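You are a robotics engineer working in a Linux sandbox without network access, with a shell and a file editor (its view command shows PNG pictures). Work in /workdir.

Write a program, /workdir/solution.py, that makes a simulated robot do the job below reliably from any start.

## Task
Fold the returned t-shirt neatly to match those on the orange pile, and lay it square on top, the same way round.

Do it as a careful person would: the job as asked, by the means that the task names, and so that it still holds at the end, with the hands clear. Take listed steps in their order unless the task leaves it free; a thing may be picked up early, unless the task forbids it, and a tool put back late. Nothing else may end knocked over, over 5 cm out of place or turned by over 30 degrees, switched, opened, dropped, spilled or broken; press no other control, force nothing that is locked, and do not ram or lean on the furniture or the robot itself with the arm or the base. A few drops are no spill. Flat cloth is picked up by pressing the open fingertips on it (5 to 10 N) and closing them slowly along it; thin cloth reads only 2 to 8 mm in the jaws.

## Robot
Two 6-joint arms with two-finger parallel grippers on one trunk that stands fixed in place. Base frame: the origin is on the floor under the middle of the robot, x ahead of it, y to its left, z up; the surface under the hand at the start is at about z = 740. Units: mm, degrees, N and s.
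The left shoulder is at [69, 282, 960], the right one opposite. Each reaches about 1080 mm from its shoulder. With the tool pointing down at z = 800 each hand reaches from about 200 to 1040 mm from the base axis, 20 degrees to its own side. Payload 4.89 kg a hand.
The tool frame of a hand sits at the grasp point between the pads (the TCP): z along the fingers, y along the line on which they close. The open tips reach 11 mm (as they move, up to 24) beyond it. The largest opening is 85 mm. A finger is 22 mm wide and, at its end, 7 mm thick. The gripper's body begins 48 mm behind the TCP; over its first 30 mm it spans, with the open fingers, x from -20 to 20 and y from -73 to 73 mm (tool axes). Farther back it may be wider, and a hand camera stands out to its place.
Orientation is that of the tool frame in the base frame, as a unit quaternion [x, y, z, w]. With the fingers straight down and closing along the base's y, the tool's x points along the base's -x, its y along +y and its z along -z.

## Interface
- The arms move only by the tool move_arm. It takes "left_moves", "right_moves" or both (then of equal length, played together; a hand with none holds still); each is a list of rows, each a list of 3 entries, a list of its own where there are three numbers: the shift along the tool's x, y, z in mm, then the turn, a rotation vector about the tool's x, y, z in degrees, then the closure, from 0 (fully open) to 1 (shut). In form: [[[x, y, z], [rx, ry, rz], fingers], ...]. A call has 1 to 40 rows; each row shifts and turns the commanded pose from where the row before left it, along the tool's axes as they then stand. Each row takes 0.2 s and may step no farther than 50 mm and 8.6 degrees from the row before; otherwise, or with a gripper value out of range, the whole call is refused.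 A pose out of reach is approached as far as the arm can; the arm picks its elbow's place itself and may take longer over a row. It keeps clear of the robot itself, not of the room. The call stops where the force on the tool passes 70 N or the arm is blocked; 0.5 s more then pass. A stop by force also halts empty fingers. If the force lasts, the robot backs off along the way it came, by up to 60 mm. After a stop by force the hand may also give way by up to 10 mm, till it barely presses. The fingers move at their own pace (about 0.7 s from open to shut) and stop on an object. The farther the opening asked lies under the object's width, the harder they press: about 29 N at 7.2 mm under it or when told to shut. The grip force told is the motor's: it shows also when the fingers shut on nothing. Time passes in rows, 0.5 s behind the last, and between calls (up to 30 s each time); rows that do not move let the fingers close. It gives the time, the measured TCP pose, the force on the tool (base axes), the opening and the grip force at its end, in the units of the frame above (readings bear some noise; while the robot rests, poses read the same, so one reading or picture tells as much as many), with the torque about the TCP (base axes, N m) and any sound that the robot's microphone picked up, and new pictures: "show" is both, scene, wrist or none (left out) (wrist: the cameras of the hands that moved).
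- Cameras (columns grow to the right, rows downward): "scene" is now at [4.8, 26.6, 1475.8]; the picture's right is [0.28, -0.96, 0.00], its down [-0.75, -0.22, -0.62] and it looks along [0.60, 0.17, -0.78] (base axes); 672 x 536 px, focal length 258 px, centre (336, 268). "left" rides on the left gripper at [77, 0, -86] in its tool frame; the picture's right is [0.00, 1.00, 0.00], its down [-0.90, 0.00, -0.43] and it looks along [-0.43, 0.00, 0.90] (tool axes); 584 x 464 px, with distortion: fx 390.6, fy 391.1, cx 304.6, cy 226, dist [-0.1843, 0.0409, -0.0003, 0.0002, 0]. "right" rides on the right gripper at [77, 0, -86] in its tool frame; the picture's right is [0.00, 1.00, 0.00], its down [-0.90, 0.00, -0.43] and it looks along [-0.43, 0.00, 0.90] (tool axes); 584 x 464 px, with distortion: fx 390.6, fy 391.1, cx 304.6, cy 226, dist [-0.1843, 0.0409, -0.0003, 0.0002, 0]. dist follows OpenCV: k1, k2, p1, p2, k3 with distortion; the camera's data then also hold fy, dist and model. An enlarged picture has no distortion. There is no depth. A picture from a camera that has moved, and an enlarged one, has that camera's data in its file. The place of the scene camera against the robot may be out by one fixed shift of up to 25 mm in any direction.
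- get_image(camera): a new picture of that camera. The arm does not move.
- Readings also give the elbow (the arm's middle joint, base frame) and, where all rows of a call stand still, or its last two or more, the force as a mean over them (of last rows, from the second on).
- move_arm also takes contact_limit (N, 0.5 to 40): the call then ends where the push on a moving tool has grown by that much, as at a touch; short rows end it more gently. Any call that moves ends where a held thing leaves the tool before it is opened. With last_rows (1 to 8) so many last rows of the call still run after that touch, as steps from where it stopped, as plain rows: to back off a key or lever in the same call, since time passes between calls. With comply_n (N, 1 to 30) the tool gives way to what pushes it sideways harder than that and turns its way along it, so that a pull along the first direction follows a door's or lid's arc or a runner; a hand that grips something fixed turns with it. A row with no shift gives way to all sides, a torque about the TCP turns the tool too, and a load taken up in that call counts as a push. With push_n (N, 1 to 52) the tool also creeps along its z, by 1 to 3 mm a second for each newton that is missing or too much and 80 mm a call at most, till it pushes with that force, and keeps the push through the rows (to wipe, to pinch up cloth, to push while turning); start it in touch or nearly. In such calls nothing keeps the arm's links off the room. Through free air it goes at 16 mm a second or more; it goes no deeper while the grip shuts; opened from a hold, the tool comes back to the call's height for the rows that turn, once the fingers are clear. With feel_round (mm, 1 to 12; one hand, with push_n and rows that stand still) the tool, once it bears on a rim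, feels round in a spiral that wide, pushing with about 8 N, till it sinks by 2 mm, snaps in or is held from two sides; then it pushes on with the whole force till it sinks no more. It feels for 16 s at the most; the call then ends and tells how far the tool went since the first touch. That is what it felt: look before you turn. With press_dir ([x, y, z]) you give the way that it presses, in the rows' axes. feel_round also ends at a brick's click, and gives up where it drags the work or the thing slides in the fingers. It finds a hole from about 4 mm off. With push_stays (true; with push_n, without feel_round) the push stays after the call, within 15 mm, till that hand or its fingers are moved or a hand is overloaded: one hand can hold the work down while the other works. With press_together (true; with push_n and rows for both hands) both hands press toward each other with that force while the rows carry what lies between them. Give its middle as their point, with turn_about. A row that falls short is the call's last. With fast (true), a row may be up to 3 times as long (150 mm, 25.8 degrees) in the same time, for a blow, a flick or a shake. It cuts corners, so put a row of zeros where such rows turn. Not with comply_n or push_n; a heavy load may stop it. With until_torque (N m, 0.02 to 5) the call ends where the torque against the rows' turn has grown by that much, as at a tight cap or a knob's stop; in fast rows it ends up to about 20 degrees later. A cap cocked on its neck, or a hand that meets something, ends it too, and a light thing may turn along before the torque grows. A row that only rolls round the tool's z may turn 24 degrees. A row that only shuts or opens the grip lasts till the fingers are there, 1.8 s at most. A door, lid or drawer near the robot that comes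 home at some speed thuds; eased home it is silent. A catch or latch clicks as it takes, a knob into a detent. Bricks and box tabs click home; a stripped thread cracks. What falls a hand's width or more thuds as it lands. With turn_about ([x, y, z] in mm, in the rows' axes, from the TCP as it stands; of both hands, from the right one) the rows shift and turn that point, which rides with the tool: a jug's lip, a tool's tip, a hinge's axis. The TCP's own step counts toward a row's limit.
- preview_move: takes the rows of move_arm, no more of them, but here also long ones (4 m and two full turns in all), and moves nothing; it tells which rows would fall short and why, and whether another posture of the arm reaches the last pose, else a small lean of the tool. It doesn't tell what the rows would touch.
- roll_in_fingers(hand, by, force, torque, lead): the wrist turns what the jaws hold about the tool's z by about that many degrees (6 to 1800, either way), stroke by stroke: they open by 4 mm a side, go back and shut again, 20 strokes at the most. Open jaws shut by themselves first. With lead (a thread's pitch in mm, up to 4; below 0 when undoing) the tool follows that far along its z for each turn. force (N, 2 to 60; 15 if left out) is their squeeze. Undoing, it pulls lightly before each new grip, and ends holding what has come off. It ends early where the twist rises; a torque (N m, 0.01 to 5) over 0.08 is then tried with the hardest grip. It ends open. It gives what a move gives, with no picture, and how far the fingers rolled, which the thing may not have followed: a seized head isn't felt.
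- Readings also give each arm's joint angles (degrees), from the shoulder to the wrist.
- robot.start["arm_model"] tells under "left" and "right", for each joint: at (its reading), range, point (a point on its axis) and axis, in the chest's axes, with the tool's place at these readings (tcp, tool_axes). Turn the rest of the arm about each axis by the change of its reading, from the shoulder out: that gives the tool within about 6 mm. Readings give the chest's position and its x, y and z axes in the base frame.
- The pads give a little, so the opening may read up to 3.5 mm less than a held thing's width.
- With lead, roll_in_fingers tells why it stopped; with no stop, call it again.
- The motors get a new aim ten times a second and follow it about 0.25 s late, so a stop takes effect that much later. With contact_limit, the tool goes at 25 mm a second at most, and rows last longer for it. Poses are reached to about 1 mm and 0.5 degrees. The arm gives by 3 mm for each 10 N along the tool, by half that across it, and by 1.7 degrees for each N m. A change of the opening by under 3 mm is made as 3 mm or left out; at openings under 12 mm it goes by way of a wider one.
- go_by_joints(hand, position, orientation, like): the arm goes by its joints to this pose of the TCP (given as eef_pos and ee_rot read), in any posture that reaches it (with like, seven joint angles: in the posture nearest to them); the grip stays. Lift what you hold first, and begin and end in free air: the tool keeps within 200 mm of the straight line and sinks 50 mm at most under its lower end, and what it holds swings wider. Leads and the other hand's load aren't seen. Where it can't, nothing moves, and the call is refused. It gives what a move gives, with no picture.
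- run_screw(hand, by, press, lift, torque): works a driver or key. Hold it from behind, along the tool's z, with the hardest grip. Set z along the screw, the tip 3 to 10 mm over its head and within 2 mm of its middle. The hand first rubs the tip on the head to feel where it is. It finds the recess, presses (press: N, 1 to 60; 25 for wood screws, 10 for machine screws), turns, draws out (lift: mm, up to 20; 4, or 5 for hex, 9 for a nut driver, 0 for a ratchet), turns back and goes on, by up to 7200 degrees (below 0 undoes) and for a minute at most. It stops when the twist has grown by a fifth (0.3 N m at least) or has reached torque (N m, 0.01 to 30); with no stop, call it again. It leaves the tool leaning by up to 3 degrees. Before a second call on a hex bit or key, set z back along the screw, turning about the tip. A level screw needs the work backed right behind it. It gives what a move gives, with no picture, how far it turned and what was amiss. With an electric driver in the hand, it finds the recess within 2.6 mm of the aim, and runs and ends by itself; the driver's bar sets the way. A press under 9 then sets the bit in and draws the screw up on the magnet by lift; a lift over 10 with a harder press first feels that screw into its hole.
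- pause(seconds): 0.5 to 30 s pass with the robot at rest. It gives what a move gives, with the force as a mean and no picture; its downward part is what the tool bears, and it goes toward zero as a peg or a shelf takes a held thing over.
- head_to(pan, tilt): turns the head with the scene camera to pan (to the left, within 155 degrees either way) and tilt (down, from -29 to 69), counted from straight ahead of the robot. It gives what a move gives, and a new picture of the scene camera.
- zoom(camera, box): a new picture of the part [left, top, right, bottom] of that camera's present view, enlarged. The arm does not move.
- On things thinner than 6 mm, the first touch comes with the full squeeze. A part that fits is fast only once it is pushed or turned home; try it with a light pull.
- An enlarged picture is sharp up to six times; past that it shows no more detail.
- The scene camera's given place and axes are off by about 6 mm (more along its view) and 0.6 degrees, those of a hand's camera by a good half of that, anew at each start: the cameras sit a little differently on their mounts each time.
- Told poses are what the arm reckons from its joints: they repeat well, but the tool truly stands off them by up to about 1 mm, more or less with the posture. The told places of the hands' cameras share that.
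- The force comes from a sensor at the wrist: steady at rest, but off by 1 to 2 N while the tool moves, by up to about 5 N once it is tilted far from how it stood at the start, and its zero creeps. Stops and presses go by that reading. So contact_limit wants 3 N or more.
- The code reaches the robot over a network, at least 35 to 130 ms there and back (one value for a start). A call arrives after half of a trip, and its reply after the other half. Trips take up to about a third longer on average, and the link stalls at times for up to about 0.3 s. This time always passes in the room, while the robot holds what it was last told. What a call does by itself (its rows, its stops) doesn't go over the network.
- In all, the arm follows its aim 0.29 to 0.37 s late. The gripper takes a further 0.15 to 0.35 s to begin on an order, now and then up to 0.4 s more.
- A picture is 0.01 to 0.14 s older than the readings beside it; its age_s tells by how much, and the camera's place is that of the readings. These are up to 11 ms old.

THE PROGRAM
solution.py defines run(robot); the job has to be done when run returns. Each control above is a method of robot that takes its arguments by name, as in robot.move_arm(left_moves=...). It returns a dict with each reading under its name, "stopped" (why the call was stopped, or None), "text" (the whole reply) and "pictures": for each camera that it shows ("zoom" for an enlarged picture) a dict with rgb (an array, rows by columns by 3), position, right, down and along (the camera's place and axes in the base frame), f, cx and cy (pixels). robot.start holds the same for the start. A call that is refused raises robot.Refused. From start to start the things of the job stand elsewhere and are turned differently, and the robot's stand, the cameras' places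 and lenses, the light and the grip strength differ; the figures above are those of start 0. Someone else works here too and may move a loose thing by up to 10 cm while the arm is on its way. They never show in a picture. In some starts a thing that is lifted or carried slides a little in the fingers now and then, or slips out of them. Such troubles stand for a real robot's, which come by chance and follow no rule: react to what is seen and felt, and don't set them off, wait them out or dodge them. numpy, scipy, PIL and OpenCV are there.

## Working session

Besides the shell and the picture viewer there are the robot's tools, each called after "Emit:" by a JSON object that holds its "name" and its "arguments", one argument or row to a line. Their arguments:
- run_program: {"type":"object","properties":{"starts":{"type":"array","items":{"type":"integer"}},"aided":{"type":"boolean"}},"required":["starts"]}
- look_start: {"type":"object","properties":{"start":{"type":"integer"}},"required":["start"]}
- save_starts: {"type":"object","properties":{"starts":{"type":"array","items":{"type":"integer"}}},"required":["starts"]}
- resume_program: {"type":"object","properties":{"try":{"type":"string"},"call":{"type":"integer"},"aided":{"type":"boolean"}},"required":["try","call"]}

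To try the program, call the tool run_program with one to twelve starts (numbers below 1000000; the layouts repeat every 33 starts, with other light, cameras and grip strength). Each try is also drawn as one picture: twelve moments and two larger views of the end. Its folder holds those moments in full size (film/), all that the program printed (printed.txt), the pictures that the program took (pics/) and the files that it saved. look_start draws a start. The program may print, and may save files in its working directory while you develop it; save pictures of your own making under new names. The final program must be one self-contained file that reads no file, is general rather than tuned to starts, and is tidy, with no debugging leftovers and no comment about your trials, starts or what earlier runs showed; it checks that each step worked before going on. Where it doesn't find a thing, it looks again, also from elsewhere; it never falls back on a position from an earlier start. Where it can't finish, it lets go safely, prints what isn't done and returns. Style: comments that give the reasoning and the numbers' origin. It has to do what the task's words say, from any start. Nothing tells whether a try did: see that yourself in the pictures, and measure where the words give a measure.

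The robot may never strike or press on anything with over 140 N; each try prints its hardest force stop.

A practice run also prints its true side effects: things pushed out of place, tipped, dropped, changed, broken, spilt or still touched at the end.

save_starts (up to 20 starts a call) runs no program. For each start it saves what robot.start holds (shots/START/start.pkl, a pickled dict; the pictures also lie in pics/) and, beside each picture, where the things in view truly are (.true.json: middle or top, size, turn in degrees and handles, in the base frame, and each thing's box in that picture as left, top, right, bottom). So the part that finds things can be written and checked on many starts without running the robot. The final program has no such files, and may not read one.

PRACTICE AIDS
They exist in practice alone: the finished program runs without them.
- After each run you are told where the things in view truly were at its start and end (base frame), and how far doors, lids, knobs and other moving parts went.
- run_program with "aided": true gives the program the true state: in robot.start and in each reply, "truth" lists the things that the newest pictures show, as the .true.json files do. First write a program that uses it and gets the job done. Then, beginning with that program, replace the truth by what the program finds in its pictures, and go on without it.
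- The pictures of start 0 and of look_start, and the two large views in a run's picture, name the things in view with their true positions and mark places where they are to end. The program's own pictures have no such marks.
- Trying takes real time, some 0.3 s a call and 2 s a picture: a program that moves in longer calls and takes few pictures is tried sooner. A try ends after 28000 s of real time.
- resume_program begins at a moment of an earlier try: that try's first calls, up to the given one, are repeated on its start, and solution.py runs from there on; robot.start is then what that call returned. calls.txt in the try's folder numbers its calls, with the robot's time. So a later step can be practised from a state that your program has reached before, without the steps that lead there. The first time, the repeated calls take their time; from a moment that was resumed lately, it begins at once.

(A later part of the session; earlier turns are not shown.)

```bash
cd /workdir; cat src/00_head.py src/10_arms.py src/20_vision.py
```

```text
"""Fold the returned t-shirt and lay it on the pile.

Units are mm, degrees and N. Places are (x, y) in the base frame; heights count from the table.
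"""
import re

import cv2
import numpy as np
from scipy import ndimage, optimize
from scipy.spatial.transform import Rotation

HANDS = ("left", "right")
SIDE = {"left": 1, "right": -1}
OTHER = {"left": "right", "right": "left"}
TABLE_Z = 740.0


class Setback(Exception):
    """A step did not work. The shirt is looked at afresh and taken up again."""


class GiveUp(Exception):
    """The job cannot be finished."""


def vec(*values):
    return np.array(values, float)


def norm(v):
    return float(np.linalg.norm(v))


def unit(v):
    return np.asarray(v, float) / max(norm(v), 1e-9)


def heading(v):
    return float(np.degrees(np.arctan2(v[1], v[0])))


def towards(angle):
    return vec(np.cos(np.radians(angle)), np.sin(np.radians(angle)))


def left_of(v):
    return vec(-v[1], v[0])


def wrap(angle):
    return (angle + 180) % 360 - 180


# ---------------------------------------------------------------- arms

TIP = 22.0  # nearly shut fingertips reach this far beyond the TCP
FINGERS_DOWN = Rotation.from_quat([0, 1, 0, 0])
TOUCHED = "as much as was asked"  # how move_arm words its reasons for a stop
SHIFTED = "left the tool"


def pose(place, height, yaw=0.0, lean=(0.0, 0.0)):
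    """Where the fingertips are and how the hand stands.

    At yaw 0 the jaws close along y and the camera is on the robot's side. The lean is the
    level direction in which the fingers point, as long as their angle from the vertical.
    """
    return vec(place[0], place[1], height, yaw, lean[0], lean[1])


def tool_frame(p):
    """TCP and tool rotation of a pose."""
    rotation = Rotation.from_rotvec([p[5], -p[4], 0], degrees=True)
    rotation = rotation * Rotation.from_euler("z", p[3], degrees=True) * FINGERS_DOWN
    return vec(p[0], p[1], TABLE_Z + p[2]) - rotation.apply([0, 0, TIP]), rotation


def arm_plane(hand, p):
    """Heading of the arm's plane, and the reach that is left over at this pose.

    The lengths are those of robot.start["arm_model"]: first axis through (60, +-420, 960),
    upper arm and forearm 817 together, wrist offsets 133.3 and 99.7, and 242 on to the TCP.
    """
    side = SIDE[hand]
    tcp, rotation = tool_frame(p)
    fingers = rotation.apply([0, 0, 1])
    wrist = tcp - 242 * fingers - vec(60, 420 * side, 960)
    angle = heading(wrist) + side * np.degrees(np.arcsin(min(1.0, 133.3 / norm(wrist[:2]))))
    normal = np.append(-left_of(towards(angle)), 0)
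    forearm_end = wrist - 99.7 * unit(np.cross(normal, fingers))
    return angle, 817 - norm(forearm_end - normal * (forearm_end @ normal))


def in_reach(hand, p):
    """Reachable with a little to spare: a fully stretched arm is slow and inexact."""
    return arm_plane(hand, p)[1] >= 10


def leaned_into_reach(hand, p):
    """The pose with the least added outward lean that the arm reaches."""
    if in_reach(hand, p):
        return p
    outward = pose((0, 0), 0, 0, towards(arm_plane(hand, p)[0]))
    for angle in range(1, 80):
        if in_reach(hand, p + angle * outward):
            return p + angle * outward
    raise Setback("a place is out of reach")


class Arms:
    """Moves the hands through absolute poses, which move_arm wants as relative rows."""

    def __init__(self, robot):
        self.robot = robot
        self.reading = robot.start
        self.opening = {hand: 85.0 for hand in HANDS}
        self.holding = set()
        self.pose = {}  # as wished, before any lean that the reach adds
        self.aim = {}   # as last commanded
        for hand in HANDS:
            self.adopt(hand)

    def measured(self, hand):
        return (vec(*self.reading[hand + "_eef_pos"]),
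                Rotation.from_quat(self.reading[hand + "_ee_rot"]))

    def adopt(self, hand):
        """Go on from where the hand really is, as the robot does after a move that fell short."""
        tcp, rotation = self.aim[hand] = self.measured(hand)
        fingers = rotation.apply([0, 0, 1])
        lean = unit(fingers[:2]) * np.degrees(np.arccos(np.clip(-fingers[2], -1, 1)))
        upright = Rotation.from_rotvec([-lean[1], lean[0], 0], degrees=True) * rotation
        tip = tcp + TIP * fingers
        self.pose[hand] = pose(tip, tip[2] - TABLE_Z, 0, lean)
        plane = arm_plane(hand, self.pose[hand])[0]
        self.pose[hand][3] = plane + wrap(heading(upright.apply([0, 1, 0])) - 90 - plane)

    def place(self, hand):
        return self.pose[hand][:2].copy()

    def at_height(self, hand, height):
        p = self.pose[hand].copy()
        p[2] = height
        return p

    def rows_along(self, paths, step):
        """Cut the hands' paths into equally many frames, none too far from the one before."""
        frames = {hand: [] for hand in paths}
        begin = {hand: self.pose[hand] for hand in paths}
        for i in range(max(map(len, paths.values()))):
            end = {hand: path[min(i, len(path) - 1)] for hand, path in paths.items()}
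            count, excess = 0, 1.0
            while excess >= 1:
                count = max(count + 1, int(count * excess))
                if count > 200:
                    raise Setback("the arm finds no smooth way")
                part, excess = {}, 0.0
                for hand in paths:
                    wishes = np.linspace(begin[hand], end[hand], count + 1)[1:]
                    part[hand] = [(p, *tool_frame(leaned_into_reach(hand, p))) for p in wishes]
                    tcp, rotation = frames[hand][-1][1:] if frames[hand] else self.aim[hand]
                    for _, next_tcp, next_rotation in part[hand]:
                        turn = np.degrees((rotation.inv() * next_rotation).magnitude())
                        excess = max(excess, norm(next_tcp - tcp) / step, turn / 8.4)
                        tcp, rotation = next_tcp, next_rotation
            for hand in paths:
                frames[hand] += part[hand]
            begin = end
        return frames

    def move(self, paths, step=48, rest=0, opening=None, **options):
        """Play a pose, or a list of poses, for each hand named. Tells whether a touch ended it.

        step is the longest row in mm, so it sets the speed; rest adds rows that stand still.
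        """
        paths = {hand: np.atleast_2d(path) for hand, path in paths.items()}
        if opening is not None:
            self.opening.update(dict.fromkeys(paths, opening))
            self.holding -= set(paths)
        for _ in range(12):
            frames = {hand: rows + rows[-1:] * rest
                      for hand, rows in self.rows_along(paths, step).items()}
            stop, done = self.play({hand: rows[:40] for hand, rows in frames.items()}, options)
            for hand in sorted(self.holding):
                if not self.has_cloth(hand):
                    self.holding.discard(hand)
                    raise Setback(f"the {hand} hand lost the cloth")
            if TOUCHED in stop:
                return True
            # Cloth that only shifts in the jaws also ends a call; then the move goes on.
            if stop and SHIFTED not in stop:
                raise Setback(f"a move was cut short: {stop}")
            paths = {hand: [wish for wish, _, _ in rows[done:]] for hand, rows in frames.items()}
            if not any(paths.values()):
                return False
        raise Setback("a move does not come to its end")

    def play(self, frames, options):
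        """One call of move_arm. Returns why it stopped, if it did, and how many rows it finished."""
        begin = {hand: (self.pose[hand], self.aim[hand][0]) for hand in frames}
        moves = {}
        for hand in frames:
            rows = moves[hand + "_moves"] = []
            for self.pose[hand], tcp, rotation in frames[hand]:
                last_tcp, back = self.aim[hand][0], self.aim[hand][1].inv()
                rows.append([back.apply(tcp - last_tcp).tolist(),
                             (back * rotation).as_rotvec(degrees=True).tolist(),
                             1 - self.opening[hand] / 85])
                self.aim[hand] = tcp, rotation
        self.reading = self.robot.move_arm(**moves, **options)
        stop = self.reading["stopped"] or ""
        log_call(self, frames, stop)  #DBG
        for hand in frames:
            tcp, rotation = self.measured(hand)
            miss = norm(tcp - self.aim[hand][0])
            if TOUCHED in stop:
                # Moves to a touch are straight, and the robot's aim stays on their line.
                line = self.aim[hand][0] - begin[hand][1]
                part = (tcp - begin[hand][1]) @ line / max(line @ line, 1e-9)
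                self.pose[hand] = begin[hand][0] + part * (self.pose[hand] - begin[hand][0])
                self.aim[hand] = tool_frame(leaned_into_reach(hand, self.pose[hand]))
            elif stop or miss > 8 or (rotation.inv() * self.aim[hand][1]).magnitude() > 0.06:
                self.adopt(hand)
                if miss > 20 and not stop:
                    stop = "a hand fell short of its aim"
        row = re.search(r"in row (\d+)", stop)
        return stop, int(row[1]) - 1 if row else len(rows)

    def has_cloth(self, hand):
        """Shut jaws read about 0 when empty, and 2 to 8 mm with cloth between them."""
        return self.reading[hand + "_opening"] > 0.9


# ---------------------------------------------------------------- seeing

CELL = 2.0  # side of a cell of the plan, which covers all that the arms reach
PLAN_ORIGIN = vec(150, -1200)
PLAN = PLAN_ORIGIN + CELL * np.moveaxis(np.indices((550, 1200)), 0, -1)


def cell_of(places):
    return np.rint((np.asarray(places) - PLAN_ORIGIN) / CELL).astype(int)


def value_at(grid, places):
    cells = np.clip(cell_of(places), 0, np.array(grid.shape[:2]) - 1)
    return grid[cells[..., 0], cells[..., 1]]


def polygon_mask(corners):
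    mask = np.zeros(PLAN.shape[:2], np.uint8)
    cv2.fillPoly(mask, [cell_of(corners)[:, ::-1].astype(np.int32)], 1)
    return mask > 0


def grown(mask, by):
    """The mask widened by so many mm all round, or narrowed if negative."""
    size = 2 * int(round(abs(by) / CELL)) + 1
    disc = cv2.getStructuringElement(cv2.MORPH_ELLIPSE, (size, size))
    return (cv2.dilate if by > 0 else cv2.erode)(mask.astype(np.uint8), disc) > 0


def area(mask):
    return float(mask.sum()) * CELL ** 2


def blobs(mask, least_area):
    """The connected parts of a mask, largest first."""
    labels, _ = ndimage.label(mask)
    sizes = np.bincount(labels.ravel())[1:] * CELL ** 2
    return [labels == i + 1 for i in np.argsort(-sizes) if sizes[i] >= least_area]


def to_pixels(picture, x, y):
    """Pixel coordinates of the rays (x, y, 1) in the camera's axes."""
    if picture.get("dist") is not None:
        r2 = np.minimum(x * x + y * y, 2.0)
        stretch = 1 + picture["dist"][0] * r2 + picture["dist"][1] * r2 * r2
        x, y = x * stretch, y * stretch
    return picture["cx"] + picture["f"] * x, picture["cy"] + picture.get("fy", picture["f"]) * y


def unhidden_pixels(picture):
    """Which pixels show the room: a hand's camera also sees its own two fingers."""
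    clear = np.ones(picture["rgb"].shape[:2], np.uint8)
    clear[:3] = clear[-3:] = clear[:, :3] = clear[:, -3:] = 0
    if "opening" in picture:
        inner = picture["opening"] / 2 - 3
        end = 27 - 13 * (picture["opening"] / 85) ** 2
        # Corners of a finger and of its linkage in the tool frame, with a little margin.
        parts = ([(x, y, z) for x in (-13, 13) for y, z in
                  ((inner, end), (inner + 13, end), (inner + 20, -35), (inner, -35))],
                 [(x, y, z) for x in (-19, 19) for y, z in
                  ((inner + 3, -30), (inner + 36, -30), (76, -60), (inner - 9, -60))])
        for part in parts:
            for side in (1, -1):
                x, y, z = (np.array(part) * (1, side, 1) - (77, 0, -86)).T
                depth = 0.90 * z - 0.43 * x
                u, v = to_pixels(picture, y / depth, (-0.90 * x - 0.43 * z) / depth)
                cv2.fillConvexPoly(clear, cv2.convexHull(np.c_[u, v].astype(np.int32)), 0)
    return clear


def sample(picture, points):
    """The colours that a picture shows at these points in space, and where it shows them."""
    rays = (points - picture["position"]).astype(np.float32)
    depth = np.maximum(rays @ np.float32(picture["along"]), 1)
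    u, v = to_pixels(picture, rays @ np.float32(picture["right"]) / depth,
                     rays @ np.float32(picture["down"]) / depth)
    u, v = u.astype(np.float32), v.astype(np.float32)
    smooth = cv2.GaussianBlur(picture["rgb"].astype(np.float32), (0, 0), 0.8)
    seen = cv2.remap(unhidden_pixels(picture), u, v, cv2.INTER_NEAREST) > 0
    return cv2.remap(smooth, u, v, cv2.INTER_LINEAR), seen & (depth > 1)


def redness(rgb):
    """About 0.24 on the orange cloth and under 0.05 on the table, the floor and the print."""
    return (rgb[..., 0] - rgb[..., 1]) / (rgb.sum(-1) + 15)


ORANGE = 0.10


class View:
    """Pictures laid out as one plan, true for things at the given height."""

    def __init__(self, pictures, height=3.0):
        self.pictures = pictures
        points = np.dstack([PLAN, np.full(PLAN.shape[:2], TABLE_Z + height)])
        total = np.zeros(PLAN.shape[:2], np.float32)
        self.rgb = np.zeros(points.shape, np.float32)
        for picture in pictures:
            rgb, seen = sample(picture, points)
            # The steepest view errs least over thick cloth; dark grey is the other gripper.
            rays = points - picture["position"]
            weight = seen * (rays[..., 2] ** 2 / (rays ** 2).sum(-1)) ** 6
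            weight[(rgb.max(-1) < 70) & (np.ptp(rgb, axis=-1) < 12)] *= 1e-3
            self.rgb += rgb * weight[..., None]
            total += weight
        self.seen = total > 0
        self.rgb[self.seen] /= total[self.seen, None]
        self.orange = grown(grown(redness(self.rgb) > ORANGE, -2), 2)
        self.cloth = ndimage.binary_fill_holes(self.orange)


def blueness(rgb):
    """Even all over the table, shadows included, and some 0.08 lower on the floor."""
    return (rgb[..., 2] - rgb[..., 0]) / (rgb.sum(-1) + 15)


class Box:
    """The rectangle that cloth fills, with its axis from the foot end to the collar end.

    The axis is refined from a first guess along the two sides, up to straight mm from the foot.
    """

    def __init__(self, mask, axis, straight=np.inf):
        points = PLAN[mask]
        self.axis = axis
        for _ in range(4):
            along, across = points @ self.axis, points @ left_of(self.axis)
            foot, head = np.percentile(along, (0.15, 99.85))
            # The ends, with their round corners, are left out.
            stations = np.linspace(foot + 25, min(head - 45, foot + straight), 12)
            slices = [across[abs(along - station) < 5] for station in stations]
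            if min(map(len, slices)) == 0:
                raise Setback("the cloth has no even outline")
            sides = np.array([(cut.min(), cut.max()) for cut in slices])
            self.foot = self.axis * foot + left_of(self.axis) * sides.mean()
            slope = np.polyfit(stations, sides.mean(1), 1)[0]
            self.axis = unit(self.axis + slope * left_of(self.axis))
        self.length = head - foot + CELL
        self.width = float(np.mean(sides[:, 1] - sides[:, 0])) + CELL
        self.centre = self.point(0, self.length / 2)
        self.fill = area(mask) / (self.length * self.width)

    @classmethod
    def around(cls, mask, collar_side):
        """The box of a folded shirt that may lie at any angle."""
        angle = cv2.minAreaRect(PLAN[mask].astype(np.float32))[2]
        return cls(mask, max((towards(angle + turn) for turn in (0, 90, 180, 270)),
                             key=lambda axis: axis @ collar_side))

    def point(self, across, up):
        """The place so far to the left of the axis and up from the foot."""
        return self.foot + across * left_of(self.axis) + up * self.axis

    def local(self, places):
        """The reverse of point."""
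        return (places - self.foot) @ left_of(self.axis), (places - self.foot) @ self.axis

    def corners(self):
        return np.array([self.point(side * self.width / 2, end * self.length)
                         for side, end in ((1, 1), (-1, 1), (-1, 0), (1, 0))])

    def overhang(self, mask):
        """How far the cloth of a mask sticks out over the rectangle."""
        across, up = self.local(PLAN[mask])
        return max(abs(across).max() - self.width / 2, -up.min(), up.max() - self.length)
```

```bash
cd /workdir; cat src/30_shirt.py src/40_job.py
```

```text
# ---------------------------------------------------------------- the shirt

# The shirt as measured lying flat; heights up the shirt count from the hem.
SHIRT_LENGTH = 428.0
SHIRT_WIDTH = 315.0
ARMPITS = 250.0


def extreme(cloth, near, direction, radius):
    """The end of the cloth in a direction, within a radius of a place."""
    points = PLAN[cloth]
    points = points[np.linalg.norm(points - near, axis=1) < radius]
    if len(points) < 20:
        raise Setback("no cloth where an end of the shirt should be")
    reach = points @ direction
    return points[reach > reach.max() - 4].mean(0)


def edge(cloth, through, direction, lane):
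    """The end of the cloth in a direction, within a lane so wide through a place."""
    return extreme(cloth & (abs((PLAN - through) @ left_of(direction)) < lane / 2),
                   through, direction, 130)


def shows_print(view, cloth):
    """The print is the only part of the shirt that is not orange; it covers about 5000 mm2."""
    return area(cloth & ~view.orange) > 1500


class Hem:
    """The end of an outline that is most like the hem: square, and as wide as the shirt.

    up points from it to the collar. Only ends that face the robot within 40 degrees are tried,
    since the two hands must stand side by side to take one.
    """
    BAND = 150.0

    def __init__(self, cloth):
        points = PLAN[cloth]
        self.squareness = 0.0
        for angle in range(-40, 41):
            up = towards(angle)
            along, across = points @ up, points @ left_of(up)
            foot = np.percentile(along, 0.5)
            band = across[along < foot + self.BAND]
            low, high = np.percentile(band, (0.5, 99.5))
            squareness = len(band) * CELL ** 2 / (self.BAND * max(high - low, 200))
            squareness -= max(abs(high - low - SHIRT_WIDTH) - 15, 0) / 400
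            if squareness > self.squareness:
                self.squareness, self.up = squareness, up
                self.corners = sorted((foot * up + side * left_of(up) for side in (low, high)),
                                      key=lambda corner: -corner[1])
        self.lies_free = self.squareness > 0.92



class Body(Box):
    """The shirt lying at full length, open or with its sides folded in."""

    def __init__(self, cloth, up):
        super().__init__(cloth, up, straight=ARMPITS - 35)
        # The shoulders slope by 30 degrees, so within 15 of the axis a neck point is the end.
        top = self.point(0, self.length)
        self.neck = np.array([extreme(cloth, top, towards(heading(self.axis) + turn), 150)
                              for turn in (15, -15)])

    def check(self, width, slack, name):
        """Tucks and pleats show as a wrong size, or as a neck that is narrow or askew."""
        across, up = self.local(self.neck)
        log(name, "L %.0f W %.0f (%.0f) dir %.1f fill %.2f" % (self.length, self.width, width, heading(self.axis), self.fill), "neck", across.round(), up.round(), "foot", self.foot.round())  #DBG
        if (abs(self.length - SHIRT_LENGTH) > 20 or abs(self.width - width) > slack
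                or not 80 < np.ptp(across) < 140 or np.ptp(up) > 25):
            raise Setback(f"{name} does not lie true")

# ---------------------------------------------------------------- hands on cloth

JAWS = 46.0  # opening for a pinch: about 25 mm of cloth under the jaws gives a firm hold


def pinch_pose(hand, place, closing, usual_yaw=0.0, usual_lean=0.0):
    """The hand on the table with its jaws closing along a direction, or None if out of reach.

    Both fingertips must touch, so it may lean only about the closing line, and by 30 degrees
    at most, which keeps the camera off the table.
    """
    plane = arm_plane(hand, pose(place, 0))[0]
    yaws = [heading(closing) + turn for turn in (-270, -90, 90, 270)]
    yaw = min((y for y in yaws if abs(y - plane) < 150), key=lambda y: abs(y - usual_yaw))
    for angle in sorted(range(-30, 31, 2), key=lambda angle: abs(angle - usual_lean)):
        p = pose(place, 0, yaw, angle * left_of(closing))
        if in_reach(hand, p):
            return p
    return None


def raised(p, by):
    return p + (0, 0, by, 0, 0, 0)


def shifted(p, by):
    return p + (by[0], by[1], 0, 0, 0, 0)


class Workplace:
    """The table, the pile and the free room beside it, and the ways to look and to pinch there."""

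    def __init__(self, robot):
        self.robot = robot
        self.arms = Arms(robot)
        self.table_colour = {}
        self.pile = None

    # Looking

    def picture(self, hand):
        picture = dict(self.robot.get_image(camera=hand)["pictures"][hand])
        picture["opening"] = self.arms.reading[hand + "_opening"]
        return picture

    def look(self, centre, hands=HANDS, height=3.0):
        """With the cameras outward, each hand sees 740 by 370 mm on its side of the centre."""
        self.arms.move({hand: pose(centre + (0, 190 * SIDE[hand]), 400, -90 * SIDE[hand])
                        for hand in hands}, opening=85.0)
        return View([self.picture(hand) for hand in hands], height)

    def look_down(self, hand, place, yaw):
        """A picture from straight above a place; leaning 13 degrees centres the unhidden view."""
        camera_side = -towards(yaw)
        self.arms.move({hand: pose(place - 52 * camera_side, 370, yaw, 13 * camera_side)},
                       opening=85.0)
        return self.picture(hand)

    def shirt_in(self, view):
        """The cloth in a view that is not the pile."""
        free = grown(grown(view.cloth & self.over_table & ~self.pile_room, -4), 4)
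        found = blobs(free, 8000)
        if not found:
            raise Setback("the shirt is not in view")
        return view.cloth & grown(found[0], 10)

    def find_roughly(self):
        """Where the head camera sees the orange thing nearest to the robot's middle."""
        picture = self.robot.start["pictures"]["scene"]
        for pan in (0, 40, -40, None):
            places = [PLAN[blob].mean(0) for blob in blobs(View([picture], 25).cloth, 12000)]
            if places:
                return min(places, key=lambda place: abs(place[1]))
            if pan is not None:
                picture = self.robot.head_to(pan=pan, tilt=48)["pictures"]["scene"]
        raise GiveUp("no shirt is in view")

    def table_in(self, hand, picture):
        """What a picture shows at all, and what of it is the table or lies on it."""
        view = View([picture], 0)
        rgb = cv2.GaussianBlur(view.rgb, (0, 0), 1.0)
        around_cloth = grown(view.cloth, 50) & ~grown(view.cloth, 20) & view.seen
        if hand not in self.table_colour and around_cloth.any():
            self.table_colour[hand] = np.median(rgb[around_cloth], axis=0)
        # The floor is less blue than the table, and the robot's own base is much darker.
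        colour = self.table_colour.get(hand, np.full(3, np.inf))
        table = (rgb.sum(-1) > 0.62 * colour.sum()) & (blueness(rgb) > blueness(colour) - 0.04)
        return view.seen, view.seen & (table | grown(view.cloth, 15))

    def survey(self):
        """Find the table's edges and the pile, and choose the place to work at."""
        heap = self.find_roughly()
        pictures = self.look(np.clip(heap, (520, -250), (760, 250))).pictures
        seen, table = np.any([self.table_in(*pair) for pair in zip(HANDS, pictures)], axis=0)
        for hand in (*HANDS * 4, None):
            top = PLAN[max(blobs(grown(grown(table, -16), 16), 1e4), key=area, default=table)]
            (self.near, right), (self.far, left) = np.percentile(top, (0.2, 99.8), axis=0)
            self.ends = {"left": left, "right": right}
            if hand is None:
                break
            # Each hand follows the table to its end, and stays well inside what is known of it.
            side, middle = SIDE[hand], min(self.near + 380, 760)
            beyond = [(x, self.ends[hand] + 25 * side) for x in np.arange(-250, 251, 10) + middle]
            if value_at(seen & ~table, beyond).sum() < 10:
                self.arms.move({hand: pose((middle, self.ends[hand] - 130 * side), 400, 0,
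                                           (-8, 14 * side))})
                pictures.append(self.picture(hand))
                more_seen, more_table = self.table_in(hand, pictures[-1])
                seen, table = seen | more_seen, table | more_table
        self.over_table = polygon_mask([(self.near - 60, left + 60), (self.far + 60, left + 60),
                                        (self.far + 60, right - 60), (self.near - 60, right - 60)])

        things = [PLAN[thing].mean(0)
                  for thing in blobs(View(pictures, 30).cloth & self.over_table, 8000)[:2]]
        log_survey(self, pictures, table)  #DBG
        if len(things) < 2:
            raise Setback("the pile and the returned shirt were not both found")
        things.sort(key=lambda thing: norm(thing - heap))
        for heap, pile in (things, things[::-1]):
            self.carrier = "left" if pile[1] > heap[1] else "right"
            if self.measure_pile(pile):
                break
        else:
            raise Setback("no pile of folded shirts was found")

        # Both arms reach best straight ahead; the spread shirt needs 265 mm to either side.
        room = dict(self.ends)
        room[self.carrier] = min(self.pile.corners()[:, 1] * SIDE[self.carrier]) * SIDE[self.carrier]
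        self.room = room["right"] + 20, room["left"] - 20
        half = min(265, np.ptp(self.room) / 2)
        self.middle = float(np.clip(0, self.room[0] + half, self.room[1] - half))
        self.front = max(self.near, 390.0)  # nearer than this the arms are cramped
        self.centre = vec(min(self.front + 250, 760), self.middle)
        self.robot.head_to(pan=heading(self.centre), tilt=42)
        return heap

    def look_at_stack(self, place, height):
        """Two pictures of folded cloth from above, and the height that they give for its print.

        The height is None if there is no print. It comes from the print's shift between them.
        """
        hand = self.carrier
        pictures, prints = [], []
        for shift in (-70, 70):
            pictures.append(self.look_down(hand, place + (shift, -30 * SIDE[hand]),
                                           -90 * SIDE[hand]))
            view = View(pictures[-1:], height)
            prints.append(PLAN[self.blob_at(view.cloth, place) & ~view.orange])
        if min(map(len, prints)) * CELL ** 2 < 1500:
            return pictures, None
        baseline = pictures[1]["position"][:2] - pictures[0]["position"][:2]
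        parallax = (prints[0].mean(0) - prints[1].mean(0)) @ unit(baseline)
        drop = pictures[0]["position"][2] - TABLE_Z - height
        return pictures, height + drop * parallax / (norm(baseline) + parallax)

    def measure_pile(self, place):
        """Measure the pile, if there is one about this place: a rectangle with a print on it."""
        for _ in range(2):
            pictures, height = self.look_at_stack(place, 40)
            view = View(pictures, (height or 40) - 4)
            top = self.blob_at(view.cloth, place)
            off_centre, place = norm(PLAN[top].mean(0) - place), PLAN[top].mean(0)
            if off_centre < 45:
                break
        if height is None:
            return False
        # The print is on the chest, at the end away from the collar.
        self.pile_print = PLAN[top & ~view.orange].mean(0)
        self.pile = Box.around(top, place - self.pile_print)
        self.pile_height = height
        self.pile_room = grown(polygon_mask(self.pile.corners()), 22)
        log_pile(self, view)  #DBG
        return self.pile.fill > 0.85

    @staticmethod
    def blob_at(mask, place):
        found = blobs(mask, 10000)
        if not found:
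            raise Setback("the cloth is not in view")
        return min(found, key=lambda blob: norm(PLAN[blob].mean(0) - place))

    # Pinching

    def pinch(self, grips, view, thickness=12.0):
        """Pinch the cloth; grips give each hand's pose and the direction into the cloth.

        The fingertips press on it and shut. A hand that comes up empty tries farther in.
        """
        arms = self.arms
        if any(p is None for p, _ in grips.values()):
            raise Setback("a part of the shirt is out of reach")
        if len(grips) == 2 and norm(grips["left"][0][:2] - grips["right"][0][:2]) < 135:
            raise Setback("there is no room for both hands")
        arms.move({hand: raised(p, thickness + 60) for hand, (p, _) in grips.items()}, opening=JAWS)
        self.check_unmoved(view, grips)
        for farther in (0, 8, 16):
            spots = {hand: shifted(p, farther * inward) for hand, (p, inward) in grips.items()
                     if hand not in arms.holding}
            arms.move({hand: raised(p, thickness + 4) for hand, p in spots.items()}, opening=JAWS)
            for hand, p in spots.items():
                if not arms.move({hand: raised(p, -8)}, step=5, contact_limit=5):
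                    raise Setback("the fingers met no table")
            # The touch leaves about 3 N; 1 mm more makes the 5 to 10 N that rucks the cloth up.
            arms.move({hand: raised(arms.pose[hand], -1) for hand in spots}, rest=4, opening=0.0)
            arms.holding |= {hand for hand in spots if arms.has_cloth(hand)}
            if arms.holding >= set(grips):
                return
            arms.move({hand: raised(arms.pose[hand], 15) for hand in spots
                       if hand not in arms.holding})
        raise Setback("the cloth could not be pinched")

    def check_unmoved(self, view, grips):
        """Someone may have moved the cloth while the hands were on their way."""
        hand = next(iter(grips))
        now = View([self.picture(hand)], 6)
        around = np.linalg.norm(PLAN - grips[hand][0][:2], axis=-1) < 90
        around &= now.seen & view.seen
        gone = around & grown(view.orange, -25) & ~now.cloth
        come = around & now.orange & ~grown(view.cloth, 40)
        log_moved(self, area(gone), area(come), area(around))  #DBG
        if area(gone) + area(come) > 900:
            raise Setback("the shirt has been moved")

    def release(self, hands):
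        """Open, and draw the fingers back along their own line so that they drag nothing."""
        arms = self.arms
        arms.move({hand: arms.pose[hand] for hand in hands}, rest=1, opening=36.0)
        arms.move({hand: arms.pose[hand] - np.append(
            tool_frame(arms.pose[hand])[1].apply([0, 0, 80]), (0, 0, 0)) for hand in hands}, step=30)

    def stand_aside(self, hand):
        return pose((self.front + 130, self.middle + 430 * SIDE[hand]), 330, -90 * SIDE[hand])

    def put_down(self):
        """After a setback: lay whatever is held on the table and free both hands."""
        arms = self.arms
        held = [hand for hand in sorted(arms.holding) if arms.has_cloth(hand)]
        arms.holding.clear()
        for hand in HANDS:
            if hand not in held:
                arms.move({hand: arms.pose[hand]}, rest=1, opening=85.0)
                arms.move({hand: [arms.at_height(hand, max(arms.pose[hand][2], 180)),
                                  self.stand_aside(hand)]})
        if held:
            apart = 120 * (len(held) - 1)
            spots = {hand: self.centre + (0, apart * SIDE[hand]) for hand in held}
            arms.move({hand: [arms.at_height(hand, max(arms.pose[hand][2], 200)),
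                              pose(spot, 200), pose(spot + (60, 0), 70)]
                       for hand, spot in spots.items()})
            self.release(held)
```

```bash
cd /workdir; cat src/50_spread.py
```

```text
# ---------------------------------------------------------------- spreading the shirt out

class Spreading:
    """From a heap to a shirt flat on its face.

    The lowest point of a hanging shirt is a cuff or a hem corner, so taking it by that point
    twice gives two opposite ends. Stretched between them and dragged onto the table it lies
    smooth, doubled once, with both cuffs free. The same by the cuffs frees the hem corners,
    and by the hem corners it hangs open and can be laid flat.
    """

    def __init__(self, place):
        self.place = place
        self.arms = place.arms
        self.random = np.random.default_rng(0)

    def take_anywhere(self, view, cloth):
        """Pinch an outlying part of the heap; chance picks among them so that retries differ."""
        place = self.place
        middle = PLAN[cloth].mean(0)
        rim = PLAN[grown(cloth, -14) & ~grown(cloth, -18) & ~grown(place.pile_room, 40)]
        rim = rim[(rim[:, 0] > place.near + 35) & (rim[:, 1] > place.ends["right"] + 35)
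                  & (rim[:, 1] < place.ends["left"] - 35)]
        merit = np.linalg.norm(rim - middle, axis=1) + self.random.uniform(0, 25, len(rim))
        for spot in rim[np.argsort(-merit)]:
            hand = "left" if spot[1] > place.middle else "right"
            inward = unit(middle - spot)
            p = pinch_pose(hand, spot, inward)
            if p is not None:
                log_view(place, view, "heap", [spot])  #DBG
                self.arms.move({OTHER[hand]: place.stand_aside(OTHER[hand])})
                place.pinch({hand: (p, inward)}, view, thickness=70)
                return hand
        raise Setback("no part of the shirt can be reached")

    def trail(self, hand):
        """Let the shirt hang from one hand, then lay it out as a rope with its lowest point last.

        Returns the view, that point and the direction from it into the cloth.
        """
        place, arms, side = self.place, self.arms, SIDE[hand]
        start = vec(place.front + 120, place.middle - 170 * side)
        end = vec(start[0] + 270, np.clip(place.middle + 290 * side, *place.room) - 20 * side)
        # No two points of the shirt are over 500 mm apart, so from 535 mm it hangs free.
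        arms.move({hand: [arms.at_height(hand, 140), pose(start, 535)],
                   OTHER[hand]: place.stand_aside(OTHER[hand])}, rest=2)
        arms.move({hand: pose(end, 90)}, step=40)
        view = place.look(place.centre - (60, 0), [OTHER[hand]], height=6)
        cloth = place.shirt_in(view)
        tail = extreme(cloth, start, unit(start - end), 450)
        points = PLAN[cloth]
        inward = unit(points[np.linalg.norm(points - tail, axis=1) < 60].mean(0) - tail)
        log_view(place, view, "tail", [tail, tail + 30 * inward, end])  #DBG
        return view, tail, inward

    def take_opposite_ends(self, holder):
        place, arms = self.place, self.arms
        for least in (440, 432, 432, 420, 380):
            view, tail, inward = self.trail(holder)
            # Opposite ends are 520 mm apart, of which some 60 go into the rise to the hand.
            opposite = norm(tail - arms.place(holder)) > least
            log("tail gap", least, round(norm(tail - arms.place(holder))))  #DBG
            if not opposite:
                arms.move({holder: arms.at_height(holder, 40)})
                place.release([holder])
                arms.move({holder: place.stand_aside(holder)})
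            holder = OTHER[holder]
            place.pinch({holder: (pinch_pose(holder, tail + 8 * inward, inward), inward)},
                        view, thickness=30)
            if opposite:
                return
        raise Setback("no two opposite ends were found")

    def pair(self, x, span, height, turn=0):
        """Both hands side by side; turned by 90 their jaws close along x, cameras outward."""
        return {hand: pose((x, self.place.middle + span / 2 * SIDE[hand]), height,
                           -turn * SIDE[hand]) for hand in HANDS}

    def carry(self, stations, span, turn=0, **options):
        """Take both hands through a list of (x, height)."""
        pairs = [self.pair(x, span, height, turn) for x, height in stations]
        self.arms.move({hand: [pair[hand] for pair in pairs] for hand in HANDS}, **options)

    def lift_and_stretch(self, x, height, slack, longest, turn=0):
        """Lift with both hands and draw them apart till the cloth is taut. Returns the span."""
        arms = self.arms
        slack = np.clip(norm(arms.place("left") - arms.place("right")) - 15, 230, slack)
        arms.move({hand: [arms.at_height(hand, 110), p]
                   for hand, p in self.pair(x, slack, height, turn).items()}, rest=1)
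        arms.move(self.pair(x, longest, height, turn), step=5, contact_limit=3)
        span = norm(arms.place("left") - arms.place("right"))
        log("span", round(span))  #DBG
        log_state(self.place, "stretched")  #DBG
        return span

    def lay_doubled(self):
        """Lay the shirt down by the two far-apart points held. Returns where they came to lie."""
        x = self.place.front + 20
        # Held by opposite ends it hangs 300 mm deep; dragged on the table, it is drawn smooth.
        span = self.lift_and_stretch(x, 335, 390, 510)
        self.carry([(x + 330, 55), (x + 390, 10)], span - 20, step=40)
        ends = {hand: self.arms.place(hand) for hand in HANDS}
        self.place.release(HANDS)
        return ends

    def take_cuffs(self, view, cloth, ends):
        """Doubled from a cuff to a hem corner, the other cuff sticks out behind that corner."""
        points, line = PLAN[cloth], (ends["left"] + ends["right"]) / 2
        behind = {hand: unit((-1, 0.5 * SIDE[hand])) for hand in HANDS}
        free = max(HANDS, key=lambda hand: ((points - line) @ behind[hand]).max())
        held = OTHER[free]
        cuffs = {free: extreme(cloth, line, behind[free], 450),
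                 held: extreme(cloth, ends[held], vec(0, SIDE[held]), 70)}
        if norm(cuffs["left"] - cuffs["right"]) < 280:
            raise Setback("the cuffs were not found")
        grips = {}
        for hand, cuff in cuffs.items():
            inward = unit(points[np.linalg.norm(points - cuff, axis=1) < 60].mean(0) - cuff)
            grips[hand] = pinch_pose(hand, cuff + 10 * inward, inward), inward
        log_view(self.place, view, "cuffs", [p[:2] for p, _ in grips.values() if p is not None])  #DBG
        self.place.pinch(grips, view, thickness=25)

    @staticmethod
    def hem_grip(hand, cloth, hem, corner):
        """A pinch across the hem's edge, just inside its left or right corner."""
        guess = hem.corners[HANDS.index(corner)]
        inward = -SIDE[corner] * left_of(hem.up)
        # The fingers need the edge where they come down, which a tucked corner changes.
        side = extreme(cloth, guess + 35 * hem.up + 10 * inward, -inward, 32)
        spot = edge(cloth, side + 15 * inward, -hem.up, 18) + 5 * hem.up
        return pinch_pose(hand, spot, hem.up, -90 * SIDE[hand]), hem.up

    def free_hem(self, holder):
        """From one hand's hold anywhere to a lay with the hem free."""
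        place = self.place
        self.take_opposite_ends(holder)
        for turn in range(2):
            ends = self.lay_doubled()
            view = place.look(place.centre)
            cloth = place.shirt_in(view)
            hem = Hem(cloth)
            log("squareness %.2f" % hem.squareness)  #DBG
            if hem.lies_free:
                return view, cloth, hem
            if turn == 0:
                self.take_cuffs(view, cloth, ends)
        log_view(place, view, "nohem", [])  #DBG
        raise Setback("the hem corners did not come free")

    def lay_by_hem(self, view, cloth, hem):
        """Hang the shirt by its hem corners and draw it onto the table, the hem toward the robot."""
        place = self.place
        grips = {hand: self.hem_grip(hand, cloth, hem, hand) for hand in HANDS}
        log_view(place, view, "hem", [p[:2] for p, _ in grips.values() if p is not None])  #DBG
        place.pinch(grips, view, thickness=15)
        top = SHIRT_LENGTH + 15
        span = self.lift_and_stretch(place.front + 130, top, 265, 320, turn=90) - 12
        end = place.front + 55
        # Some 50 mm of sliding draws the collar end straight; the arms reach to x = 1050 up there.
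        start = min(end + top + 50, 1050)
        if dev_option("prelay", True):
            # On lifting, the sleeves sag to the side that was underneath, and would be tucked in
            # when that side goes down again. Laying it the other way first bends them back.
            self.carry([(start - 440, top)], span, 90, rest=1)
            self.carry([(start - 110, 150)], span, 90, step=40)
        self.carry([(start, top)], span, 90, rest=1)
        self.carry([(end + 70, 55), (end, 10)], span, 90, step=40)
        place.release(HANDS)
        view = place.look(place.centre)
        cloth = place.shirt_in(view)
        log_view(place, view, "flat", [])  #DBG
        return view, cloth

    def spread(self, near, trust_hem):
        """Returns the view and the mask of the shirt lying open on its face."""
        place = self.place
        view = place.look(np.clip(near, (520, place.middle - 200), (760, place.middle + 200)),
                          height=8)
        cloth = place.shirt_in(view)
        hem = Hem(cloth)
        if not (trust_hem and hem.lies_free):
            view, cloth, hem = self.free_hem(self.take_anywhere(view, cloth))
        view, cloth = self.lay_by_hem(view, cloth, hem)
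        if shows_print(view, cloth):
            # Each hand keeps to one side of the shirt all through, so the hands change sides
            # if one begins anew with the other's corner.
            hand = "right" if place.middle < 0 else "left"
            self.arms.move({OTHER[hand]: place.stand_aside(OTHER[hand])})
            place.pinch({hand: self.hem_grip(hand, cloth, Hem(cloth), OTHER[hand])}, view)
            view, cloth = self.lay_by_hem(*self.free_hem(hand))
        if shows_print(view, cloth):
            raise Setback("the shirt lies on its back")
        return view, cloth
```

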